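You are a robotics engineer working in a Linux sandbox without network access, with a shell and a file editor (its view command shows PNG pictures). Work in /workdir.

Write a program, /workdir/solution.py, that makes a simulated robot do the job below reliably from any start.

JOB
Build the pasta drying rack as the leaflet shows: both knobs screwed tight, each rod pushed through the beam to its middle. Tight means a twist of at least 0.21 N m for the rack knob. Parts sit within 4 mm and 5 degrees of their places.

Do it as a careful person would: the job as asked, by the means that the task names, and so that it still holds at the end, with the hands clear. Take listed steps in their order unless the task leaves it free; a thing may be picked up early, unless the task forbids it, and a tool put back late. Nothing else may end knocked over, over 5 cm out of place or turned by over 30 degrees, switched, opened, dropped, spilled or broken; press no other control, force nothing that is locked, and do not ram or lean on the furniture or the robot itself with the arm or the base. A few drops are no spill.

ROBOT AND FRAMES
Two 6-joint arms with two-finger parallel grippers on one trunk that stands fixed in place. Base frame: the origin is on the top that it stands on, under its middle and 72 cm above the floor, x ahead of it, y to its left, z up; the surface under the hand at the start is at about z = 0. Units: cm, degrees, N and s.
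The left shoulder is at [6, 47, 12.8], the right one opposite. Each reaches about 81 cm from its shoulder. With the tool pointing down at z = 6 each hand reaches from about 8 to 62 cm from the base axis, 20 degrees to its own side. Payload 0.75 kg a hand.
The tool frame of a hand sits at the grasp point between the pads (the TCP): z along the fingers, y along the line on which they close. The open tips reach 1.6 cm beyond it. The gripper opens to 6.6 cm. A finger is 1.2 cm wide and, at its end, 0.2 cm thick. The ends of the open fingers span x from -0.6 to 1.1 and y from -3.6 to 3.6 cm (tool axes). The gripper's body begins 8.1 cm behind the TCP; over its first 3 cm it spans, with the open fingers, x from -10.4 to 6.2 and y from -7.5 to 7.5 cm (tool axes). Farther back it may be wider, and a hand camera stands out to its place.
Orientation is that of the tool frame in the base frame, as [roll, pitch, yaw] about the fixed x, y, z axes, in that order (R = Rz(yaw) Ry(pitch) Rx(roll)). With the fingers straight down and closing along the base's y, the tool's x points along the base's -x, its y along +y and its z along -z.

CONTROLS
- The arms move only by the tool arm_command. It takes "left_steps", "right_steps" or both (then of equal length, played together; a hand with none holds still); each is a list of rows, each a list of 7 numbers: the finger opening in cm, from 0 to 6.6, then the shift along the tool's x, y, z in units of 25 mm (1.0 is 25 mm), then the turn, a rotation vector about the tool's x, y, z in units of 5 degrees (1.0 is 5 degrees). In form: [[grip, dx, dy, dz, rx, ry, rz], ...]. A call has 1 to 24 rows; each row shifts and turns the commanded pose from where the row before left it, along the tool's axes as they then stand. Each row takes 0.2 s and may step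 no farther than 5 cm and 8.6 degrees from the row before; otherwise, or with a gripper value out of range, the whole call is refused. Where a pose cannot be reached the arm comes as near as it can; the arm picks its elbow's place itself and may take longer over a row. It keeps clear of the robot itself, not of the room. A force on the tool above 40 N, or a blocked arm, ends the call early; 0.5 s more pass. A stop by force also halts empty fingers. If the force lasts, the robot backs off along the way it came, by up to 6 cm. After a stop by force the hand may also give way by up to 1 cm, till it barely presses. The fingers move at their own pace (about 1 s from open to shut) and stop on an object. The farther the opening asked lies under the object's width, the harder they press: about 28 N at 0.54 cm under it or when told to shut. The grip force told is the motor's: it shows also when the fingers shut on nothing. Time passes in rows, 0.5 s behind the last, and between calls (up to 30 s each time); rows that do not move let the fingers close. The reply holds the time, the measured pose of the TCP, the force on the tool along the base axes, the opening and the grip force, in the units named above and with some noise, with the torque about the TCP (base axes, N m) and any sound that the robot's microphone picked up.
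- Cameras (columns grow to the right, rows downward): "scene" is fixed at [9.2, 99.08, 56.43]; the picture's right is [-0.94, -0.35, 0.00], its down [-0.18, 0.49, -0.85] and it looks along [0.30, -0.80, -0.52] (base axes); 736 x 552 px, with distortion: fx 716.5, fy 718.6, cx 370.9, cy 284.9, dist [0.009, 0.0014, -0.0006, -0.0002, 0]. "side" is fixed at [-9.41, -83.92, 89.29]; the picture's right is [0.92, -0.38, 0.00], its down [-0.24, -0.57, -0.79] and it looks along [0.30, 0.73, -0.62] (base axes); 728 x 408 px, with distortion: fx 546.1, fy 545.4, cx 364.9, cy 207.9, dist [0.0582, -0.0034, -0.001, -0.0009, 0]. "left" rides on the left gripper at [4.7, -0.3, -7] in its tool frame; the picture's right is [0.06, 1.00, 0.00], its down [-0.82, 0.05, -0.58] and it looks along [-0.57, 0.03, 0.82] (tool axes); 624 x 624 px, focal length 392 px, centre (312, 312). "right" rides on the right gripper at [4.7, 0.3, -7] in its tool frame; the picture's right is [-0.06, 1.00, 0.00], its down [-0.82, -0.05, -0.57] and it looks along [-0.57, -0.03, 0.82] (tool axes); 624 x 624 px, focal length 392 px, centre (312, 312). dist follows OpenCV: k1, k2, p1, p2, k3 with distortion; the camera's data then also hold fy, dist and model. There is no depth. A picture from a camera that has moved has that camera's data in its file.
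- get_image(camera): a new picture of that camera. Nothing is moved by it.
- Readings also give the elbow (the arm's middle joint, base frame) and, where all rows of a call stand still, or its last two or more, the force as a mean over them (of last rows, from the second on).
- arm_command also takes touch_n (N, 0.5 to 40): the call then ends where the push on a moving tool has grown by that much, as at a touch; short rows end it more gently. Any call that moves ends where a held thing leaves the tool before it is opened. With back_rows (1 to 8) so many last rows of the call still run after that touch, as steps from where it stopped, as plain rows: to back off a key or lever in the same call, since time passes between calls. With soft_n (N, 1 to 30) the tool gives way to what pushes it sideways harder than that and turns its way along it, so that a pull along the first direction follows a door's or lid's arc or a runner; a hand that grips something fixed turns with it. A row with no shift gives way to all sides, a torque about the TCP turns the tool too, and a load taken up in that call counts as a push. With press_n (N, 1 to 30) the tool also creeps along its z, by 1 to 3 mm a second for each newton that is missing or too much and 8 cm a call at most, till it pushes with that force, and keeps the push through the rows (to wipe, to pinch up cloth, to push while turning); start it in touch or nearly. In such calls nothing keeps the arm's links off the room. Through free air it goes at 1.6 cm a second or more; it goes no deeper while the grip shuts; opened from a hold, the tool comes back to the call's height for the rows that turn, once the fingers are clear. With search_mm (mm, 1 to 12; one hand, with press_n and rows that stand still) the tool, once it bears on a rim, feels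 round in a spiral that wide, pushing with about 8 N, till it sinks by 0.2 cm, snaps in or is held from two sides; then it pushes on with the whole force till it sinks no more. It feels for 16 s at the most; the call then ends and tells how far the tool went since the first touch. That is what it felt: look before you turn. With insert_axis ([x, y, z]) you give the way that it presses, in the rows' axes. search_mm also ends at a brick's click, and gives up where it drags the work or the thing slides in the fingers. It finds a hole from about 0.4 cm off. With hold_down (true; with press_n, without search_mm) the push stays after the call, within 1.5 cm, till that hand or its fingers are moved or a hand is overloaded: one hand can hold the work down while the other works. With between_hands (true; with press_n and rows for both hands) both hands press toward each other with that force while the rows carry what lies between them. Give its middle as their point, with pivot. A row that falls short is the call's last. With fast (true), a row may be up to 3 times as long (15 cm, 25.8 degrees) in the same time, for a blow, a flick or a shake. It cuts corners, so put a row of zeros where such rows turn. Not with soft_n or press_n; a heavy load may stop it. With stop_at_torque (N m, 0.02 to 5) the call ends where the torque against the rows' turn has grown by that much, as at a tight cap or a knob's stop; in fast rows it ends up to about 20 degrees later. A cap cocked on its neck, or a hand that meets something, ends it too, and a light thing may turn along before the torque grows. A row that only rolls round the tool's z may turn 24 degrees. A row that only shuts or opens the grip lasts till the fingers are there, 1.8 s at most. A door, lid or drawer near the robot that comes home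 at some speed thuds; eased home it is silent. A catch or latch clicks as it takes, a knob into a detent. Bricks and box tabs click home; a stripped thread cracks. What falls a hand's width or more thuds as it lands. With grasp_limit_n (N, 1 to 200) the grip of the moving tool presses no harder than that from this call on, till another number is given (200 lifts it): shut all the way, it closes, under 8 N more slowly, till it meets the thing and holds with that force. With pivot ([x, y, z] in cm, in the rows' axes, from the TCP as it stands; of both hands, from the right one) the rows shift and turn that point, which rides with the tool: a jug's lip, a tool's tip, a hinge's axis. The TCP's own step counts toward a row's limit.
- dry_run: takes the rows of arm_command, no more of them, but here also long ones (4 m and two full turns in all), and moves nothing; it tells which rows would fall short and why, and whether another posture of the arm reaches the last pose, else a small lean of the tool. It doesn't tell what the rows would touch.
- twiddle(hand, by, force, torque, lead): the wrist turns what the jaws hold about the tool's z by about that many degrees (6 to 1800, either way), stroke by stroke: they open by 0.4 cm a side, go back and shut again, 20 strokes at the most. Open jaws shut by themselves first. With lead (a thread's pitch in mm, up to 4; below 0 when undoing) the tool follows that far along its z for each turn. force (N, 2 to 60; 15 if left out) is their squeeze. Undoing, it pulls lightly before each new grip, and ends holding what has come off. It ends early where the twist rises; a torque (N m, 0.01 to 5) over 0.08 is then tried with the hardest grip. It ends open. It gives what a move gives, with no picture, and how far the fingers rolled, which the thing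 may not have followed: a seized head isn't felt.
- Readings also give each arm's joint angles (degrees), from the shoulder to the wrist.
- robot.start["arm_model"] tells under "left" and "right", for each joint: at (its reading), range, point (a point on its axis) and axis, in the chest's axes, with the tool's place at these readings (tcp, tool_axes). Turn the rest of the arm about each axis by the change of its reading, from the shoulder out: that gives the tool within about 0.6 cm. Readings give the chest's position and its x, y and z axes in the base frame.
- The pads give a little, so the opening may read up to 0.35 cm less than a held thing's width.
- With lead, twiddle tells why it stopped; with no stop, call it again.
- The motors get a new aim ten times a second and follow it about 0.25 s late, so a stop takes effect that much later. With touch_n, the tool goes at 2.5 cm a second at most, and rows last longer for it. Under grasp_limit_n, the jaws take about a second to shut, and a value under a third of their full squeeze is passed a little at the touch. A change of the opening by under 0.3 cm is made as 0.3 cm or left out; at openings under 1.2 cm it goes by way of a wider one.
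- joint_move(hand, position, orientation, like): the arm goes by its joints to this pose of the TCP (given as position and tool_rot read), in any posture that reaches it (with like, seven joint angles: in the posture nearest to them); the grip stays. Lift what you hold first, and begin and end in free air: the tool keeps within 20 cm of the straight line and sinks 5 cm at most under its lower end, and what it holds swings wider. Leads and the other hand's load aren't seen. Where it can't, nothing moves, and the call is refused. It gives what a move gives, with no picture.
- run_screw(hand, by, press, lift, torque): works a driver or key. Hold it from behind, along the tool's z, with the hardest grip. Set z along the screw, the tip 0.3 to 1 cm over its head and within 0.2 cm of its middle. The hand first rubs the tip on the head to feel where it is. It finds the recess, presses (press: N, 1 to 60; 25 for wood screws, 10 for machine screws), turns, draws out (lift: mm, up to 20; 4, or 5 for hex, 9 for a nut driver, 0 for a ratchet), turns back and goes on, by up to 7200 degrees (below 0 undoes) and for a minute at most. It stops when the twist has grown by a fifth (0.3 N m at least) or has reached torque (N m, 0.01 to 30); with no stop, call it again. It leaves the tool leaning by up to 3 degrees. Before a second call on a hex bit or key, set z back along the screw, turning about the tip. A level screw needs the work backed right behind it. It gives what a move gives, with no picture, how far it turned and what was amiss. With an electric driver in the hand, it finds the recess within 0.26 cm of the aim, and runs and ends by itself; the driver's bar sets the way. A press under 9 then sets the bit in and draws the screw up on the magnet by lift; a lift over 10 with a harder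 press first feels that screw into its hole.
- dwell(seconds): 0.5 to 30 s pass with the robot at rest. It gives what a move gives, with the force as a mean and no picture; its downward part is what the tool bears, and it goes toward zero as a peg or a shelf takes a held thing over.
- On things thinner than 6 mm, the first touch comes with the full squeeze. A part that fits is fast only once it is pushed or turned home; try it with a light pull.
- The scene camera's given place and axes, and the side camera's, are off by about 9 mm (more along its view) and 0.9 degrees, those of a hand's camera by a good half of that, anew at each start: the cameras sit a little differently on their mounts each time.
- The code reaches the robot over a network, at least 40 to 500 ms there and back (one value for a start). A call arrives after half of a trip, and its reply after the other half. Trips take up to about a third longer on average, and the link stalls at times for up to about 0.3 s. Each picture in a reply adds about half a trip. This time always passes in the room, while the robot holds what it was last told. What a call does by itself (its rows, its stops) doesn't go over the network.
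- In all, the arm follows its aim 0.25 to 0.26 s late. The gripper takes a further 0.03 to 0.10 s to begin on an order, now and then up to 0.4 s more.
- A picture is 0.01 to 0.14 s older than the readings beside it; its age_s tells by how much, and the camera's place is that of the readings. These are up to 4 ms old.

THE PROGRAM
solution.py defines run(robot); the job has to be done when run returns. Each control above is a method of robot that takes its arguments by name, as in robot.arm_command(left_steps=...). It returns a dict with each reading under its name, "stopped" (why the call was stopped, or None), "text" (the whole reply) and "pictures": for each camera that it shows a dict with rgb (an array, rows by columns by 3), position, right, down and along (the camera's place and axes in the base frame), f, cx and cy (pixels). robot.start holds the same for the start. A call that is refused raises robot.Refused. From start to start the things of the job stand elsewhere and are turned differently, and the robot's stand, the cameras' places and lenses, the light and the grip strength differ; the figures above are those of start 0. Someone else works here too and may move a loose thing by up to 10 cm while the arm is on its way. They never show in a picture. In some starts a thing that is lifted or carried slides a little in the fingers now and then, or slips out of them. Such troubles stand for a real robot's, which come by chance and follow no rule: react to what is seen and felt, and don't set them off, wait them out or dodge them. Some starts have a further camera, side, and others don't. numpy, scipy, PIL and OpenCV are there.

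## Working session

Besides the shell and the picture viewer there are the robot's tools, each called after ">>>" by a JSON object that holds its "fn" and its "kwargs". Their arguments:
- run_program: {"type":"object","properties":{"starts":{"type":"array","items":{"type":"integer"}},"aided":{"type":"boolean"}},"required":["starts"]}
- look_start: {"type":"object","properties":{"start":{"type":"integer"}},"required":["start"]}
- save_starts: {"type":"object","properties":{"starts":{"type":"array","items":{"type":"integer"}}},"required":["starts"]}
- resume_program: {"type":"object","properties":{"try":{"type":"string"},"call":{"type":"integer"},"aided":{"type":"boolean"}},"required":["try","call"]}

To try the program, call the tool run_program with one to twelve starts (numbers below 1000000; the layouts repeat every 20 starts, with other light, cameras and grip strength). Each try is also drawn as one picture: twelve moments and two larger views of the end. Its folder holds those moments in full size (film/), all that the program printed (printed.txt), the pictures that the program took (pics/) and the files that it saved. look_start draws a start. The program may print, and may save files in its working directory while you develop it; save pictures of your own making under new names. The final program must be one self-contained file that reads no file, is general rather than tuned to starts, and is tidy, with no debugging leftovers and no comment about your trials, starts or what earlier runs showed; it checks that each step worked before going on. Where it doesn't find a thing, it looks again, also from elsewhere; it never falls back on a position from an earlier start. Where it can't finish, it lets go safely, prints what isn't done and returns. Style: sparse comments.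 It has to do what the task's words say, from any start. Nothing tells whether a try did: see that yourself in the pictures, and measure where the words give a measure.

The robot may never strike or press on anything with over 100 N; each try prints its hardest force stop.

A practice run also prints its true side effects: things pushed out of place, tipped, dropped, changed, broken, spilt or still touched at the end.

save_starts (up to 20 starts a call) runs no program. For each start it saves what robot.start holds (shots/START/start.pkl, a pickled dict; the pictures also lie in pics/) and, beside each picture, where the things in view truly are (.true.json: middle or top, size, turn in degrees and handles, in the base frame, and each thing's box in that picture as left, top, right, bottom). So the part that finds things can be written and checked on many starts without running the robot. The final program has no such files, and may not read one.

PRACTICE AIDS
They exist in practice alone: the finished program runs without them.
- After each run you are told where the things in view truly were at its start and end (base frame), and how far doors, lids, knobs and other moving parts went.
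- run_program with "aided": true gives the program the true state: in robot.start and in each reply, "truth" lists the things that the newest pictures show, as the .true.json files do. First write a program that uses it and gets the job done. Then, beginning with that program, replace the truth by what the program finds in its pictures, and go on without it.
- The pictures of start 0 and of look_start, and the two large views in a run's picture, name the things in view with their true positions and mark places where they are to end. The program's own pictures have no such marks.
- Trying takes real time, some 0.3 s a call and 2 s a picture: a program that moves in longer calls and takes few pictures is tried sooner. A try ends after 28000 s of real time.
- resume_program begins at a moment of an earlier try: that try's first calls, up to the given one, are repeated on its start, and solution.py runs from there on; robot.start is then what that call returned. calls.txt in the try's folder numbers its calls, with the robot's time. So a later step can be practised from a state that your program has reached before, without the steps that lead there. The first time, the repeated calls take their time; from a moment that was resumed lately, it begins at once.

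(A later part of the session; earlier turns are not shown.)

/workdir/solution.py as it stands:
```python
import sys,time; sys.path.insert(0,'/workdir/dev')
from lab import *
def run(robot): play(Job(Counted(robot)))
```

```bash
cd /workdir; cat src/d_planning.py; cat dev/lab.py; cat dev/r.sh
```

```text
# Keeping clear. Arms and loads are balls (x, y, z, radius); everything else is boxes.

FINGER_BALLS = np.array([[0.0, 0.1, 1.35, 0.25], [0.6, 0.1, 1.35, 0.25], [-0.2, 0.4, 0.3, 0.4], [0.7, 0.4, 0.3, 0.4],
                         [-0.5, 0.9, -1.3, 0.8], [0.7, 0.9, -1.3, 0.8], [-0.9, 1.6, -3.3, 1.3], [0.8, 1.6, -3.3, 1.3],
                         [-0.9, 2.0, -5.3, 1.5], [0.8, 2.0, -5.3, 1.5]])
HAND_BALLS = np.array([[0, y, -7.4, 1.9] for y in (-6, -3, 0, 3, 6)] +
                      [[0, 0, -10.5, 3.7], [0, 0, -14, 3.4], [0, 0, -17, 3.3],
                       [-8.2, 0, -11.6, 3.1], [-4.8, 0, -11.6, 2.2], [5.0, 0, -7.8, 1.6]])


def box_distance(M, half, balls):
    d = np.abs(apply(inv(M), balls[..., :3])) - half
    return norm(np.maximum(d, 0), axis=-1) + np.minimum(d.max(-1), 0) - balls[..., 3]


def ball_distance(a, b):
    return (norm(a[..., :, None, :3] - b[..., None, :, :3], axis=-1) - a[..., :, None, 3] - b[..., None, :, 3]).min((-1, -2))


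def part_balls(part):
    k = np.argmax(part.half)
    radius = np.sort(part.half)[1] * (1.0 if part.kind in ("rod", "knob") else 1.3)
    reach = part.half[k] - radius
    along = np.linspace(-reach, reach + STUD_LENGTH * (part.kind == "post"), int(reach) + 1)
    return np.c_[np.outer(along, np.eye(3)[k]), np.full(len(along), radius)]


def moved(M, balls):
    centres = np.einsum("...ij,nj->...ni", M[..., :3, :3], balls[:, :3]) + M[..., None, :3, 3]
    return np.concatenate([centres, np.broadcast_to(balls[:, 3:], centres.shape[:-1] + (1,))], -1)


def hand_balls(opening):
    finger = FINGER_BALLS + [0, opening / 2, 0, 0]
    return np.vstack([finger, finger * [1, -1, 1, 1], HAND_BALLS])


def link_balls(a, b):
    centres = a[..., None, :] + np.linspace(0, 1, 7)[:, None] * (b - a)[..., None, :]
    return np.concatenate([centres, np.full(centres.shape[:-1] + (1,), 3.4)], -1)


class Room:
    """What is known to stand on the table, and ways for the arms between it."""

    def __init__(self, arms):
        self.arms, self.parts, self.fixtures = arms, [], {}
        self.random = np.random.default_rng(0)
        self.fixtures["mast"] = (shift(-2, 0, 30), np.array([6, 4.5, 30]))
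        self.pedestals = [(shift(*arm.shoulder[:2], 0), np.array([10.2, 10.2, 8])) for arm in arms]
        self.set_bounds(47, 100, -18)
        self.feet = np.array([[*arm.shoulder[:2], z, 8.7] for arm in arms for z in (2, 6, 10)])

    def set_bounds(self, back, left, right):
        """The leaflet leans behind the parts, and other things stand to their right."""
        self.fixtures["leaflet"] = (pose(rot(-45 * Y), (back, left - 100, 0)) @ shift(-30 * Z), np.array([60, 100, 30]))
        self.fixtures["others"] = (shift(45, right - 40, 0), np.array([27, 40, 11]))

    def load(self, arm):
        return [part for part in self.parts if part.holder is arm]

    def balls(self, arm, q, opening=None, skip=()):
        elbow, wrist, tool = arm.links(q)
        hand = [hand_balls(arm.width if opening is None else opening)]
        hand += [moved(part.place, part_balls(part)) for part in self.load(arm) if part not in skip]
        upper, fore = link_balls(arm.shoulder + 0 * elbow, elbow), link_balls(elbow, wrist)
        # Both links are twice as wide near the elbow.
        wide, axle = np.concatenate([upper[..., 3:-1, :], fore[..., :4, :]], -2), spin(2, np.asarray(q)[..., 0])[..., None, :, 1]
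        sides = [wide + side * axle @ np.eye(3, 4) for side in (-2.7, 2.7)]
        return moved(tool, np.vstack(hand)), np.concatenate(sides + [fore[..., 4:, :]], -2), upper

    def clearance(self, arm, q, opening=None, skip=()):
        """The least gap around the arm and its load, for one posture or an array of them."""
        hand, fore, upper = self.balls(arm, q, opening, skip)
        body = np.concatenate([hand, fore], -2)
        boxes = [*self.pedestals, *self.fixtures.values()]
        boxes += [part.box for part in self.parts if part.holder not in self.arms and part not in skip]
        gaps = [box_distance(M, half, body).min(-1) for M, half in boxes]
        gaps += [ball_distance(hand, upper), ball_distance(hand, self.feet), (body[..., 2] - body[..., 3]).min(-1)]
        for other in self.arms:
            if other is not arm:
                gaps.append(ball_distance(body, np.vstack(self.balls(other, other.joints, None, skip))) - 1)
        return np.min(gaps, 0)

    def route(self, arm, goal, margin):
        """Postures that lead to the goal in straight legs with that margin, less near its ends; None if none are found."""
        start = arm.joints
        ends = [(q, self.clearance(arm, q)) for q in (start, goal)]

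        def clear(a, b):
            qs = np.linspace(a, b, int(np.abs(b - a).max() / 2) + 2)
            need = np.min([gap - 0.3 + 0.04 * margin * np.abs(qs - q).max(1) for q, gap in ends], 0)
            return np.all(self.clearance(arm, qs) > np.minimum(need, margin))

        if clear(start, goal):
            return [goal]
        trees, found = [[[start]], [[goal]]], []
        for k in range(900):
            spread = np.array([1, 1, 1, 1.5, 1.2, 1.5]) * min(10 + k / 5, 40) * self.random.uniform(0.3, 1.2)
            via = start + self.random.random() * (goal - start) + self.random.normal(size=6) * spread
            if arm.slack(via) < 3 or self.clearance(arm, via) < margin:
                continue
            legs = [next((path + [via] for path in sorted(tree, key=lambda p: norm(p[-1] - via) + 30 * len(p))[:3]
                          if clear(path[-1], via)), None) for tree in trees]
            if all(legs):
                found.append(legs[0] + legs[1][-2::-1])
                if len(found) == 5:
                    break
            else:
                for tree, leg in zip(trees, legs):
                    tree += [leg] if leg else []
        return min(found, key=lambda path: norm(np.diff(path, axis=0), axis=1).sum())[1:] if found else None

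    def fits(self, arm, tools, gap, opening=None, skip=()):
        """Whether the arm can go through these poses, which lie close together."""
        path = []
        for tool in tools:
            path.append(arm.posture(tool))
            if path[-1] is None or np.abs(path[-1] - path[-2:][0]).max() > 35:
                return False
        return self.clearance(arm, np.array(path), opening, skip).min() > gap

    def travel(self, arm, tool):
        goal = arm.posture(tool, -3)
        for lift in (0, 0, 5) if goal is not None else ():
            if arm.adrift and (lift or self.clearance(arm, arm.joints) > 1):
                arm.anchor(lift)
            path = next(filter(None, (self.route(arm, goal, margin) for margin in (2.5, 2, 1.5, 1))), None)
            if path is None:
                raise Trouble(f"no clear way for the {arm.name} arm")
            if not arm.follow(path) and norm((arm.tool - tool)[:3, 3]) < 2.5:
                return
            arm.adrift = True
            if arm.blocked:
                break
        raise Trouble(f"the {arm.name} arm did not get to {tool[:3, 3].round()}")

    def viewpoints(self, arm, target, distance, direction, stray):
        """Postures, with their lines of sight, in which the camera sees the target past the fingers."""
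        sight = rot(-17 * Y) @ Z
        for k in range(300):
            along = rot(self.random.normal(size=3) * stray * k / 580) @ unit(np.asarray(direction, float))
            R = rot(along * self.random.uniform(-180, 180)) @ swing(sight, along)
            q = arm.posture(pose(R, target - distance * along - R @ arm.mount[:3, 3]), 7)
            if q is not None:
                yield q, along

    def vantage(self, arm, points, distance, direction, stray=50):
        """A tool pose from which the camera looks about that way, with as many of the points in sight as can be."""
        points = np.reshape(points, (-1, 3))

        def cost(option):
            seen = apply(inv(arm.tool_at(option[0]) @ arm.mount), points)
            right, down = seen[:, :2].T / seen[:, 2]
            hidden = (np.maximum(np.abs(right), np.abs(down)) > 0.74) | (down > -0.27) & (np.abs(right) > 0.27)
            return angle(option[1], direction) + 0.06 * norm(option[0] - arm.joints) + 50 * hidden.mean()

        for wider in (0, 15, 30):
            for q, _ in sorted(self.viewpoints(arm, points.mean(0), distance, direction, stray + wider), key=cost):
                if self.clearance(arm, q) > 3:
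                    return arm.tool_at(q)
        raise Trouble(f"the {arm.name} camera finds no place to look from")
import glob, pickle, os, sys
exec(compile(''.join(open(f).read() for f in sorted(glob.glob('/workdir/src/[a-y]_*.py'))),'/tmp/all.py','exec'))
open('/tmp/all.py','w').write(''.join(open(f).read() for f in sorted(glob.glob('/workdir/src/[a-y]_*.py'))))
np.set_printoptions(suppress=True,linewidth=160,precision=2)
def note(*a): print(*[round(float(x),2) if isinstance(x,(float,np.floating)) else x for x in a])
class Counted:
    def __init__(s,robot,n=0): s.r=robot; s.n=n; s.start=robot.start; s.Refused=robot.Refused; s.last=None
    def __getattr__(s,name):
        def f(**kw):
            out=getattr(s.r,name)(**kw); s.n+=1; s.last=out
            h='right' if 'right_steps' in kw or 'right' in (kw.get('hand'),kw.get('camera')) else 'left'; c=LOG['c']; a=getattr(c,h,None)
            if name=='get_image': return out
            with open('trace.txt','a') as f: print(s.n,name[:3],h[0],len(kw.get(h+'_steps',())),out['t'],out[h+'_position'],out[h+'_joint angles'],'F',out[h+'_force'],'w',out[h+'_width'],out[h+'_grasp_force'],a and a.lag[:,0].round(1),file=f)
            if out.get('stopped') and 'torque' not in out['stopped']: print('STOPPED',name,s.n,out['stopped'][:80])
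            for l in out['text'].split('\n'):
                if 'sound' in l or 'micro' in l: print('SOUND',s.n,l)
            return out
        return f
def checkpoint(job,name):
    job.call('dwell',seconds=0.5); r=job.robot; job.robot=None
    pickle.dump((job,r.n),open(name+'.pkl','wb')); job.robot=r; print('== checkpoint',name,'call',r.n,'t',job.reading['t'])
def restore(robot,path):
    job,n=pickle.load(open('/workdir/runs/'+path+'.pkl','rb')); job.robot=Counted(robot,n); job.reading=robot.start
    for a in job.arms: a.refresh(); a.adrift=True
    return job
CAM=np.array([4.7,0,-7])
def aimed(target,dist,yaw,pitch,roll=0,off=15):
    R=rot([0,0,yaw])@rot([0,pitch,0])@rot([roll,0,0])@DOWN
    return pose(R,np.array(target)-dist*R@rot(-off*Y)@Z-R@CAM)
def overlay(view,parts,name=None,mask=True):
    im=view.rgb[:,:,::-1].copy()
    if mask: im[cv2.morphologyEx(view.free,cv2.MORPH_GRADIENT,np.ones((2,2)))>0]=(255,0,255)
    for p in parts:
        if p.outline is None: continue
        P,_,ok=contour(p.outline,apply(inv(p.pose),view.pose[:3,3])); W=apply(p.pose,P[ok])
        W=W[apply(inv(view.pose),W)[:,2]>1]
        for u in view.project(W): cv2.circle(im,tuple(int(a) for a in np.clip(u*16,-1e5,1e5)),10,(0,255,0),-1,cv2.LINE_AA,4)
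    if name: cv2.imwrite(name,im)
    return im
def truth(r,name): return [t for t in r.get('truth',[]) if name in t['name']]
def tr(c,*names):
    for n in names:
        for t in truth(c.robot.last,n): print('   truth',t['name'],t['centre'],t['yaw'],t['tilt'],t['foot_top_z'])
def extra(c): return [l for l in c.reading['text'].split('\n') if not l.startswith(('left','right','t:','chest'))]
def rd(c,a,tag=''): print(tag,'tcp',a.tool[:3,3],'F',c.reading[a.name+'_force'],'tq',c.reading[a.name+'_wrist_torque'],'w',a.width)
def loadcal(c,f):
    cal,B=pickle.load(open(f,'rb'))
    for a,(b,m,o) in zip(c.arms,cal): a.bias,a.mount,a.offset,a.calibrated=b,m,o,True; a.refresh()
    return Part('base',B)
def from_truth(c,T,off):
    c.posts=[];c.knobs=[];c.rods=[]
    for t in T:
        p=np.array(t['centre'])+off; R=rot(Z*((t['yaw']+180)%180-90)); n=t['name']
        if n=='rack post': c.posts.append(Part('post',pose(R@rot(Y*90),p)@shift(0,0,-1.95)))
        if n=='drilled beam': beam=Part('beam',pose(R,p))
        if n=='rack knob': c.knobs.append(Part('knob',pose(None,p)))
        if n=='drying rod': c.rods.append(Part('rod',pose(R,p)))
    c.room.parts=[c.base,beam]+c.posts+c.knobs+c.rods
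    c.room.fixtures['leaflet']=(pose(rot(-45*Y),[beam.pose[0,3]+5,0,0])@shift(0,0,-30),np.array([60,100,30]))
def resync(c,a):
    T=a.tool_at(a.read_joints,0)
    c.call('joint_move',hand=a.name,position=T[:3,3].round(4).tolist(),orientation=Rotation.from_matrix(T[:3,:3]).as_euler('xyz',degrees=True).round(4).tolist()); a.command=T
def keep(view):
    return dict(arm=view.arm.name,joints=view.joints,pose=view.pose,png=cv2.imencode('.png',view.rgb)[1],width=view.width,tool=view.tool,cast=np.median(view.arm.casts,0))
class Dummy: pass
def revive(d):
    a=Dummy(); a.name=d['arm']; a.read_joints=d['joints']; a.tool=d['tool']; a.width=d['width']; a.mount=inv(d['tool'])@d['pose']; a.calibrated=d.get('cal',True); a.casts=[d.get('cast',np.ones(3))]
    v=View(a,dict(rgb=cv2.imdecode(d['png'],1),f=392.,cx=312.,cy=312.)); return v
def views_of(run): return [revive(d) for d in pickle.load(open(f'/workdir/runs/{run}/views.pkl','rb'))]
def marked(view,parts,others=(),reach=3):
    im=view.rgb[:,:,::-1].copy()
    im[cv2.morphologyEx(view.free,cv2.MORPH_GRADIENT,np.ones((2,2)))>0]=(255,0,255)
    for p in parts:
        P,_,ok=contour(p.outline,apply(inv(p.pose),view.pose[:3,3])); W=apply(p.pose,P[ok]); W=W[apply(inv(view.pose),W)[:,2]>1]
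        for u in view.project(W): cv2.circle(im,tuple(int(a) for a in np.clip(u*16,-1e5,1e5)),12,(255,0,0),-1,cv2.LINE_AA,4)
        rows,t,n=view.edges_of(p,list(dict.fromkeys([*parts,*others])),reach)[:3]
        if len(rows):
            e=misfit(view,p,rows,t,n)[0]
            for u,x in zip(t,e): cv2.circle(im,tuple(int(a) for a in u*16),16,(0,255,0) if abs(x)<1 else (0,0,255),-1,cv2.LINE_AA,4)
    return im
def final_views(run):
    c,_=pickle.load(open(f'/workdir/runs/{run}/cal.pkl','rb')); out=[]
    for d in pickle.load(open(f'/workdir/runs/{run}/views.pkl','rb')):
        a=c.left if d['arm']=='left' else c.right
        d.setdefault('hue',{'1':(.41,.42),'4':(.46,.48),'6':(.46,.48),'9':(.49,.46),'13':(.46,.4),'14':(.48,.48)}[run.split('start')[1]][d['arm']=='right']); d['tool']=a.tool_at(d['joints']+a.bias); d['pose']=d['tool']@a.mount; out.append(revive(d))
    return c,out
LOG={'views':[],'fits':[],'c':None}
def note(*a): print('f%d'%len(LOG['fits']),*[round(float(x),2) if isinstance(x,(float,np.floating)) else x for x in a])
def hook(c):
    LOG['c']=c; look=Arm.look; fit=Cell.fit
    def logged(a):
        v=look(a); v.index=len(LOG['views']); d=keep(v); d['call']=c.robot.n; d['truth']=(c.robot.last or {}).get('truth'); d['mount']=a.mount; LOG['views'].append(d); return v
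    def fitted(s,views,spreads,others=None,**k):
        f=fit(s,views,spreads,others,**k); ps=list(dict.fromkeys([p for p in spreads if isinstance(p,Part)]+(others or s.room.parts)))
        LOG['fits'].append([(v.index,[(p.kind,v.relative(p),p in spreads or p.holder in spreads) for p in ps]) for v in views]); return f
    Arm.look=logged; Cell.fit=fitted
def unhook():
    pickle.dump(LOG['views'],open('views.pkl','wb')); pickle.dump(LOG['fits'],open('fits.pkl','wb'))
def seen(c,*names):
    T=LOG['views'][-1]['truth'] or []
    out=[(t['name'].split()[-1],t['centre'],t['yaw'],t['tilt']) for t in T if t['centre'][2]>5 and t['centre'][1]>-15 and 'leaflet' not in t['name'] or 'rack base' in t['name']]
    if out: print('   truth',*['%s%s y%d t%d'%o for o in out])
def play(c,first=0,last=99):
    import time,traceback
    t0=time.time(); hook(c); steps=list(c.steps())
    try:
        for k,step in list(enumerate(steps))[first:last]:
            print('##',step[0])
            if not c.attempt(*step): print('GAVE UP',step[0]); break
            checkpoint(c,f'c{k}')
        else: print('ALL DONE')
        if last==99: c.stand_down(); verdict(c)
    except Exception: print('CRASH',traceback.format_exc()[-1500:])
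    finally: unhook(); print('real',round(time.time()-t0),'cpu',round(time.process_time()),'t',c.reading['t'],'\n'*3+' '*3000)
def resume(robot,last=99):
    "Picks the checkpoint whose reading is that of the start."
    for f in sorted(glob.glob('/workdir/runs/0[4-9]*/c*.pkl'))[::-1]:
        if os.path.basename(f)[1:-4].isdigit():
            try: job,n=pickle.load(open(f,'rb'))
            except Exception: continue
            if abs(job.reading['t']-robot.start['t'])<0.15 and norm(np.array(job.reading['left_position'])-robot.start['left_position'])<.3: break
    else: raise SystemExit('no checkpoint')
    print('from',f); c=restore(robot,f[len('/workdir/runs/'):-4]); c.outlook=None
    for a in c.arms:
        if not hasattr(a,'blocked'): a.blocked=False; a.lag=np.tile([0,.17],(6,1))
    return c,int(os.path.basename(f)[1:-4])+1
def verdict(c):
    T={}
    for cam in ('scene','left','right'):
        for t in c.robot.get_image(camera=cam).get('truth',[]): T[(t['name'],tuple(t['centre']))]=t
    T=list(T.values()); g=lambda n:sorted([t['centre'] for t in T if t['name']==n],key=lambda p:-p[1])
    try:
        P=np.array(g('rack post')); K=np.array(g('rack knob')); B=np.array(g('drilled beam')[0]); u=unit(K[0]-K[1]); n=np.cross(u,Z)
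        print('VERDICT post z',P[:,2],'beam z',B[2],'knob z',K[:,2],'rods',np.array([(np.array(r)-(B+K.sum(0))/3)@n for r in g('drying rod')]),'twists',np.array(list(c.twists.values())))
    except Exception as e: print('VERDICT ?',e)
#!/bin/bash
# usage: r.sh RUN  - one line of events per start
for d in $(ls -d /workdir/runs/$1_start* | sort -t t -k3 -n); do echo "--- ${d##*start}: $(grep -E "^(the |rod |calib|find|bring|a shifted|GAVE|CRASH|VERD|SOUND|real|Not done|The rack)|SLIP|blocked" $d/printed.txt | cut -c1-170 | uniq -c | sed 's/^ *1 //; s/^ *//' | head -${2:-9} | tr '\n' '|')"; done
```

```bash
cd /workdir; cat src/d_arm.py src/c_zfinding.py
```

```text
# Arms

SAG = np.array([0, 0.58, 0.45, 1.4, 0.6, 0])


class Arm:
    """One arm. Its poses are true ones: the readings corrected by the joints' biases, found by calibration."""

    def __init__(self, cell, name):
        self.cell, self.name = cell, name
        start = cell.reading
        model, picture = start["arm_model"][name], start["pictures"][name]
        self.used = [0, 1, 3, 4, 5, 6]
        shoulder, elbow, wrist = np.array(model["point"])[[1, 3, 5]]
        self.shoulder = shoulder + start["chest position"]
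        self.lengths = norm([elbow - shoulder, wrist - elbow, model["tcp"] - wrist], axis=1)
        self.signs = np.array([model["axis"][0][2], 1, 1] * 2).round()
        self.signs[5] = self.signs[0]
        self.limits = np.array(model["range"])[self.used]
        upper = rot(-Z * self.signs[0] * model["at"][0]) @ (elbow - shoulder)
        self.crook = np.degrees(np.arctan2(upper[0], upper[2])) - model["at"][1]
        self.bias, self.offset, self.calibrated, self.casts = np.zeros(6), np.zeros(3), False, []
        self.refresh()
        self.grip, self.command, self.adrift, self.blocked = min(6.6, self.width), self.tool, True, False
        axes = square(np.column_stack([picture["right"], picture["down"], picture["along"]]))
        self.mount = self.given_mount = inv(self.tool) @ pose(axes, picture["position"])
        # A joint comes to rest off its aim by its sag, less its frictional play along the way it moved.
        # Both grow with the weight on it; lag holds what is left of the two, learnt from each move.
        self.lag = np.tile([0, 0.17], (6, 1))
        self.lag_doubt = np.tile(np.diag([0.3, 0.1]) ** 2, (6, 1, 1))

    def refresh(self):
        """Takes in the readings; joint angles and tool pose together are finer than either."""
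        read = {key: self.cell.reading[f"{self.name}_{key}"]
                for key in ("joint angles", "tool_rot", "position", "width", "force", "wrist_torque")}
        q = np.array(read["joint angles"])[self.used] * self.signs
        told = pose(Rotation.from_euler("xyz", read["tool_rot"], degrees=True).as_matrix(), read["position"])
        misses = np.array([untwist(M) for M in inv(told) @ self.tool_at(q + np.eye(7, 6, -1) * 0.1, 0)]) * np.repeat([4, 1], 3)
        slopes = (misses[1:] - misses[0]) / 0.1
        self.read_joints = q - np.linalg.solve(slopes @ slopes.T + np.eye(6), slopes @ misses[0])
        self.joints = self.read_joints + self.bias
        self.tool = self.tool_at(self.joints)
        self.width, self.force, self.torque = read["width"], norm(read["force"]), self.tool[:3, 2] @ read["wrist_torque"]

    @property
    def pose(self):
        return self.tool

    def links(self, q, offset=None):
        """Elbow, wrist and tool pose, for one posture or an array of them."""
        q = np.moveaxis(np.asarray(q, float), -1, 0)
        plane = spin(2, q[0])
        elbow = self.shoulder + (self.offset if offset is None else offset)
        elbow = elbow + self.lengths[0] * (plane @ spin(1, q[1] + self.crook))[..., 2]
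        fore = plane @ spin(1, q[1] + q[2])
        wrist = elbow + self.lengths[1] * fore[..., 2]
        tool = np.zeros(wrist.shape[:-1] + (4, 4))
        tool[..., :3, :3] = fore @ spin(2, q[3]) @ spin(1, q[4]) @ spin(2, q[5])
        tool[..., :3, 3] = wrist + self.lengths[2] * tool[..., :3, 2]
        tool[..., 3, 3] = 1
        return elbow, wrist, tool

    def tool_at(self, q, offset=None):
        return self.links(q, offset)[2]

    def posture(self, tool, slack=0):
        """The joint angles for a tool pose, elbow up and wrist bent; None where it is out of reach."""
        upper, fore, hand = self.lengths
        wrist = tool[:3, 3] - hand * tool[:3, 2] - self.shoulder - self.offset
        far = norm(wrist)
        if not 12 < far < upper + fore - 0.02:
            return None
        lean = angle(Z, wrist) - np.degrees(np.arccos((upper ** 2 + far ** 2 - fore ** 2) / (2 * upper * far)))
        bend = 180 - np.degrees(np.arccos((upper ** 2 + fore ** 2 - far ** 2) / (2 * upper * fore)))
        R = (spin(2, heading(wrist)) @ spin(1, lean + bend)).T @ tool[:3, :3]
        q = np.array([heading(wrist), lean - self.crook, bend + self.crook,
                      heading(R[:, 2]), angle(Z, R[:, 2]), heading([-R[2, 0], R[2, 1]])])
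        return q if self.slack(q) > slack else None

    def slack(self, q):
        """Degrees to spare before a joint limit, a straight or folded arm, or a wrist over the shoulder."""
        outreach = self.lengths[:2] @ np.sin(np.radians([q[1] + self.crook, q[1] + q[2]]))
        q = q - self.bias
        return min(np.min(q - self.limits[:, 0]) - 3, np.min(self.limits[:, 1] - q) - 3,
                   q[4] - 14, q[2] - self.crook - 12, 157 - q[2], 2 * outreach - 10)

    def burden(self, q):
        """The arm's weight on each joint, in units of a 30 cm lever."""
        elbow, _, tool = self.links(q[..., None, :] + np.eye(7, 6, -1))
        height = (tool @ [0, 0, -10, 1])[..., 2] + elbow[..., 2] / 2
        return np.degrees(height[..., :1] - height[..., 1:]) / 30

    def look(self):
        picture = self.cell.picture(self.name)
        if len(self.casts) < 9:
            self.casts.append(colour_cast(picture["rgb"]))
        return View(self, picture)

    def send(self, rows, **options):
        for first in range(0, len(rows), 24):
            steps, began = np.round(rows[first:first + 24], 5), self.cell.reading["t"]
            reply = self.cell.call("arm_command", **{self.name + "_steps": steps.tolist()}, **options)
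            for row in steps:
                self.command = self.command @ twist(row[1:] * np.repeat([2.5, 5], 3))
            measured = self.tool_at(self.read_joints, 0)
            cut_short = reply["t"] - began < 0.2 * len(steps) + 0.35 or norm((measured - self.command)[:3, 3]) > 6
            self.blocked = bool(reply["stopped"]) or self.force > 24
            if reply["stopped"] or cut_short:
                note("  stop", self.name, cut_short, reply["t"] - began, len(steps), (measured - self.command)[:3, 3])
                self.command, self.adrift = measured, True
            self.cell.check_hold(self)
            if self.blocked or cut_short:
                return True
        return False

    def anchor(self, lift=0):
        """Rows count from the commanded pose, which a stop leaves unknown: this sets it anew."""
        aim = shift(lift * Z) @ self.tool_at(self.read_joints - SAG * self.burden(self.joints), 0)
        with contextlib.suppress(self.cell.robot.Refused):
            self.cell.call("joint_move", hand=self.name, position=aim[:3, 3].tolist(),
                           orientation=Rotation.from_matrix(aim[:3, :3]).as_euler("xyz", degrees=True).tolist(),
                           like=self.cell.reading[self.name + "_joint angles"])
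            self.command, self.adrift, self.lag[:, 0] = aim, False, 0
        note("  anchor", self.name, not self.adrift, untwist(inv(aim) @ self.tool_at(self.read_joints, 0)))

    def drive(self, path, free=True, rest=0):
        """Through these postures, one a row, with the joints' sag and play allowed for."""
        before, burden = self.joints, self.burden(path)
        way = np.tanh(np.diff([before, *path], axis=0) * len(path) / 0.04)
        sag, play = SAG * burden, 0.3 * np.abs(burden)
        aims = path - self.bias - sag - self.lag[:, 0] + way * (play + self.lag[:, 1])
        rows, last = [], self.command
        for goal in self.tool_at(aims, 0):
            x = untwist(inv(last) @ goal)
            count = int(max(norm(x[:3]) / 4.9, norm(x[3:]) / 8.5)) + 1
            for after in [blend(last, goal, (k + 1) / count) for k in range(count)]:
                rows.append([self.grip, *untwist(inv(last) @ after) / np.repeat([2.5, 5], 3)])
                last = after
        stopped = self.send(rows + [[self.grip] + [0] * 6] * rest)
        self.lag_doubt += np.diag(np.square([0.04, 0.01] + np.array([0.01, 0.002]) * min(np.abs(self.joints - before).max(), 25)))
        if free and not stopped:
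            went = self.joints - ([before] * 5 + list(path))[-6]
            ways = np.where(np.abs(went) > 0.05, np.sign(went), way[-1].round())
            self.learn_lag(self.read_joints - aims[-1] - sag[-1] + ways * play[-1], ways)
        return stopped

    def learn_lag(self, offsets, ways):
        for j in np.flatnonzero(ways):
            slope, doubt = np.array([1, -ways[j]]), self.lag_doubt[j]
            gain = doubt @ slope / (slope @ doubt @ slope + 0.08 ** 2)
            self.lag[j] += gain * np.clip(offsets[j] - slope @ self.lag[j], -1, 1)
            doubt -= np.outer(gain, slope @ doubt)
        self.lag[:, 1] = np.clip(self.lag[:, 1], 0, 0.6)
        self.adrift |= np.abs(self.lag[:, 0]).max() > 1.2

    def line(self, goal, speed):
        x = untwist(inv(self.tool) @ goal)
        count = int(max(norm(x[:3]) / speed, norm(x[3:]) / (3 * speed))) + 1
        return [blend(self.tool, goal, (k + 1) / count) for k in range(count)]

    def trace(self, tools, free=True, rest=0):
        """Through these poses. A way meant to be free is taken back if something blocks it."""
        path = [self.posture(tool, -7) for tool in tools]
        if any(q is None for q in path) or np.abs(np.diff([self.joints] + path, axis=0)).max() > 60:
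            raise Trouble(f"the {self.name} arm cannot reach {tools[-1][:3, 3].round()}")
        before = self.joints
        blocked = self.drive(np.array(path), free, rest)
        if blocked and free:
            note("  blocked", self.force, untwist(inv(tools[-1]) @ self.tool))
            self.drive(np.linspace(self.joints, before, 6)[1:], False)
            raise Trouble(f"something blocks the {self.name} hand")
        return blocked

    def move(self, goal, speed=1.5, **options):
        """Straight to a pose, by at most speed cm a row."""
        return self.trace(self.line(goal, speed), **options)

    def withdraw(self):
        """Back along the fingers, as far as the reach allows."""
        tools = list(itertools.takewhile(lambda tool: self.posture(tool, -3) is not None, self.line(self.tool @ shift(-5 * Z), 0.9)))
        if tools:
            self.trace(tools, False)

    def follow(self, path):
        """Along straight lines in joint space."""
        postures = []
        for a, b in zip([self.joints] + path, path):
            ends = self.tool_at(np.linspace(a, b, 9))
            count = int(max(np.abs(b - a).max() / 6, norm(np.diff(ends[:, :3, 3], axis=0), axis=1).sum() / 3)) + 2
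            s = np.arange(1, count + 1) / count
            postures += list(a + np.outer(s - 0.1 * np.sin(2 * np.pi * s), b - a))
        return self.drive(np.array(postures))

    def settle(self, goal, point=(0, 0, 0), within=0.08, tries=6):
        """Nudges the hand till a point of the tool's frame is where it would be at the goal."""
        for _ in range(tries):
            if norm(apply(goal, point) - apply(self.tool, point)) < within and norm(untwist(inv(goal) @ self.tool)[3:]) < 0.5:
                return True
            self.trace(self.line(goal, 0.5), rest=2)
        return False

    def roll(self, degrees, step, rest=0, **options):
        count = int(np.ceil(abs(degrees) / step))
        return self.send([[self.grip, 0, 0, 0, 0, 0, degrees / count / 5]] * count + [[self.grip] + [0] * 6] * rest, **options)

    def jaws(self, opening, squeeze=200):
        if opening != self.grip:
            self.grip = opening
            self.send([[opening, 0, 0, 0, 0, 0, 0]], grasp_limit_n=squeeze)
            self.lag_doubt[:, 0, 0] += 0.1 ** 2


def calibrate(arms, sightings, base):
    """Joint biases, camera mounts and the base's place, from where the cameras stood relative to the base."""
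    start = base.pose
    spreads = np.r_[20, 20, 40, ([1, 0.6, 0.6, 3, 3, 4] + [0.5, 0.5, 0.8, 0.6, 0.6, 0.6] + [0.1] * 3) * len(arms)]

    def unpack(x):
        return dict(zip(arms, x[3:].reshape(-1, 15))), start @ twist([x[0], x[1], 0, 0, 0, x[2]])

    def residuals(x):
        own, place = unpack(x)
        out = [x / spreads]
        for view, seen, whiten in sightings:
            a = own[view.arm]
            camera = view.arm.tool_at(view.joints + a[:6], a[12:]) @ view.arm.given_mount @ twist(a[6:12])
            out.append(whiten @ untwist(inv(place @ seen) @ camera))
        return np.concatenate(out)

    x = np.concatenate([np.zeros(3)] + [np.r_[arm.bias, untwist(inv(arm.given_mount) @ arm.mount), arm.offset] for arm in arms])
    for _ in range(6):
        r = residuals(x)
        misses = norm(r[len(x):].reshape(-1, 6), axis=1)
        weight = np.r_[np.ones(len(x)), np.repeat(1 / np.hypot(1, misses / 4), 6)]
        slopes = np.array([residuals(x + step) - r for step in np.eye(len(x)) * 1e-3]).T / 1e-3
        x -= np.linalg.lstsq(slopes * weight[:, None], r * weight)[0]
    own, base.pose = unpack(x)
    for arm, a in own.items():
        arm.bias, arm.mount, arm.offset = a[:6], arm.given_mount @ twist(a[6:12]), a[12:]
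        arm.refresh()
    return misses


# Finding parts: the pictures are laid flat on the table and searched for each part's footprint.

CELL = 0.25
GROUND = np.stack(np.meshgrid(np.arange(-3, 60, CELL), np.arange(-44, 76, CELL), indexing="ij"), -1)
CORNERS = np.array(list(itertools.product((-1, 1), repeat=3)))
RESTING = {"base": rot(-90 * Z), "beam": rot(-90 * Z), "post": rot(90 * Y), "rod": np.eye(3), "knob": np.eye(3)}
# The height at which each kind is laid out, then those at which it may lie after a fall.
LEVELS = {"base": (1.3,), "beam": (1.4, 2.7, 4), "post": (1.1, 2.4, 3.7), "rod": (1.7, 0.5, 3), "knob": (1.2, 2.4, 3.8)}


def plan_view(views, kind, known, height):
    """From -0.5 (table) to 0.5 (the part's colour); 0 where the table is hidden."""
    points = np.dstack([GROUND, np.full(GROUND.shape[:2], height)])
    total, weights = 0, 1e-12
    for view in views:
        free = view.free.copy()
        for part in known:
            corners = np.clip(view.pixels(apply(view.relative(part), CORNERS * (part.half + 0.25))), -2e4, 2e4)
            cv2.fillConvexPoly(free, cv2.convexHull(corners.round().astype(np.int32)), 0)
        sight, pixels = view.pose[:3, 3] - points, view.project(points)
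        weight = sight[..., 2] ** 6 / norm(sight, axis=-1) ** 8 * (sample(free, pixels) > 0.99)
        colour = np.clip(view.red * 5 - 0.9, 0, 1) if kind == "knob" else view.wood
        total, weights = total + weight * (sample(colour, pixels) - 0.5), weights + weight
    return (total / weights).astype(np.float32)


def footprint(kind, yaw):
    length, width, height = np.abs(RESTING[kind] @ SIZES[kind])
    gap, count = 0.2 * height + 0.15, int((length / 2 + 3) / CELL)
    cells = np.stack(np.meshgrid(*[np.arange(-count, count + 1) * CELL] * 2, indexing="ij"), -1)
    along, across = np.moveaxis(np.abs(cells @ spin(2, yaw)[:2, :2]), -1, 0) - [[[length / 2]], [[width / 2]]]
    inside = (along < -0.2) & (across < -0.15)
    sides = (along < 0) & (across > gap) & (across < gap + 0.8)
    ends = (across < 0) & (along > gap) & (along < gap + 1.2)
    return (inside / inside.sum() - 0.65 * sides / sides.sum() - 0.35 * ends / ends.sum()).astype(np.float32)


def candidates(views, kind, known, height, least=0.4, most=20):
    """Parts of that kind where the pictures suggest one, the likeliest first."""
    plan = plan_view(views, kind, known, height)
    yaws = np.arange(-90, 90, 180 if kind == "knob" else 2.5)
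    scores = np.array([cv2.filter2D(plan, -1, footprint(kind, yaw), borderType=cv2.BORDER_CONSTANT) for yaw in yaws])
    best, which = scores.max(0), scores.argmax(0)
    R = RESTING[kind]
    for _ in range(most):
        cell = np.unravel_index(best.argmax(), best.shape)
        if best[cell] < least:
            return
        turn = spin(2, yaws[which[cell]] + 180 * (kind in ("base", "beam") and yaws[which[cell]] < 0))
        part = Part(kind, pose(turn @ R, (*GROUND[cell], height)))
        best[np.all(np.abs((GROUND - GROUND[cell]) @ turn[:2, :2]) < np.abs(R @ part.half)[:2] + 1.2, -1)] = 0
        yield part


def stud_evidence(views, post, others):
    """Above zero where the pictures show the stud at the post's +z end, below zero for the other end."""
    evidence = 0
    for view, end in itertools.product(views, (1, -1)):
        M = view.relative(post)
        axis = apply(M, np.outer(np.linspace(12, 14.5, 10), end * Z))
        across = unit(np.cross(axis, M[:3, 2]))
        pixels = view.pixels(axis[:, None] + across[:, None] * np.linspace(-0.7, 0.7, 15)[:, None])
        backs = [(other, inv(view.relative(other))) for other in others if other is not post]
        hidden = any(other.lines_up(back[:3, 3], apply(back, axis))[0].any() for other, back in backs)
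        if not hidden and axis[:, 2].min() > 2 and sample(view.free, pixels).min() > 0.99:
            grey = np.log(sample(view.grey, pixels) + 20)
            evidence += end * (min(np.median(np.abs(np.diff(grey[:, 2:-2], 2)).sum(1)), 0.45) - 0.15)
    return evidence
```

```bash
cd /workdir; python dev/build.py /workdir/solution.py; sed -n 1,30p solution.py; python -c "import ast;ast.parse(open('/workdir/solution.py').read())"; df -h /workdir | tail -1; du -sh runs
```

```text
unused in makeshift_grasps {'arm'}
unused def run
1773 lines, longest 136 False
"""Builds the pasta drying rack: posts, beam, knobs, rods. Lengths in cm, angles in degrees."""
import contextlib
import itertools

import cv2
import numpy as np
from scipy.linalg import block_diag
from scipy.spatial.transform import Rotation

X, Y, Z = np.eye(3)
DOWN = np.diag([-1.0, 1.0, -1.0])
inv = np.linalg.inv
norm = np.linalg.norm


class Trouble(Exception):
    """A step did not work and may be tried again."""


def unit(v):
    return v / np.maximum(norm(v, axis=-1, keepdims=True), 1e-9)


def rot(vector):
    return cv2.Rodrigues(np.radians(np.asarray(vector, float)))[0]


def turn_of(R):
    return Rotation.from_matrix(R).as_rotvec(degrees=True)

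/dev/vda        252G   19G   63G  24% /
17G	runs
```

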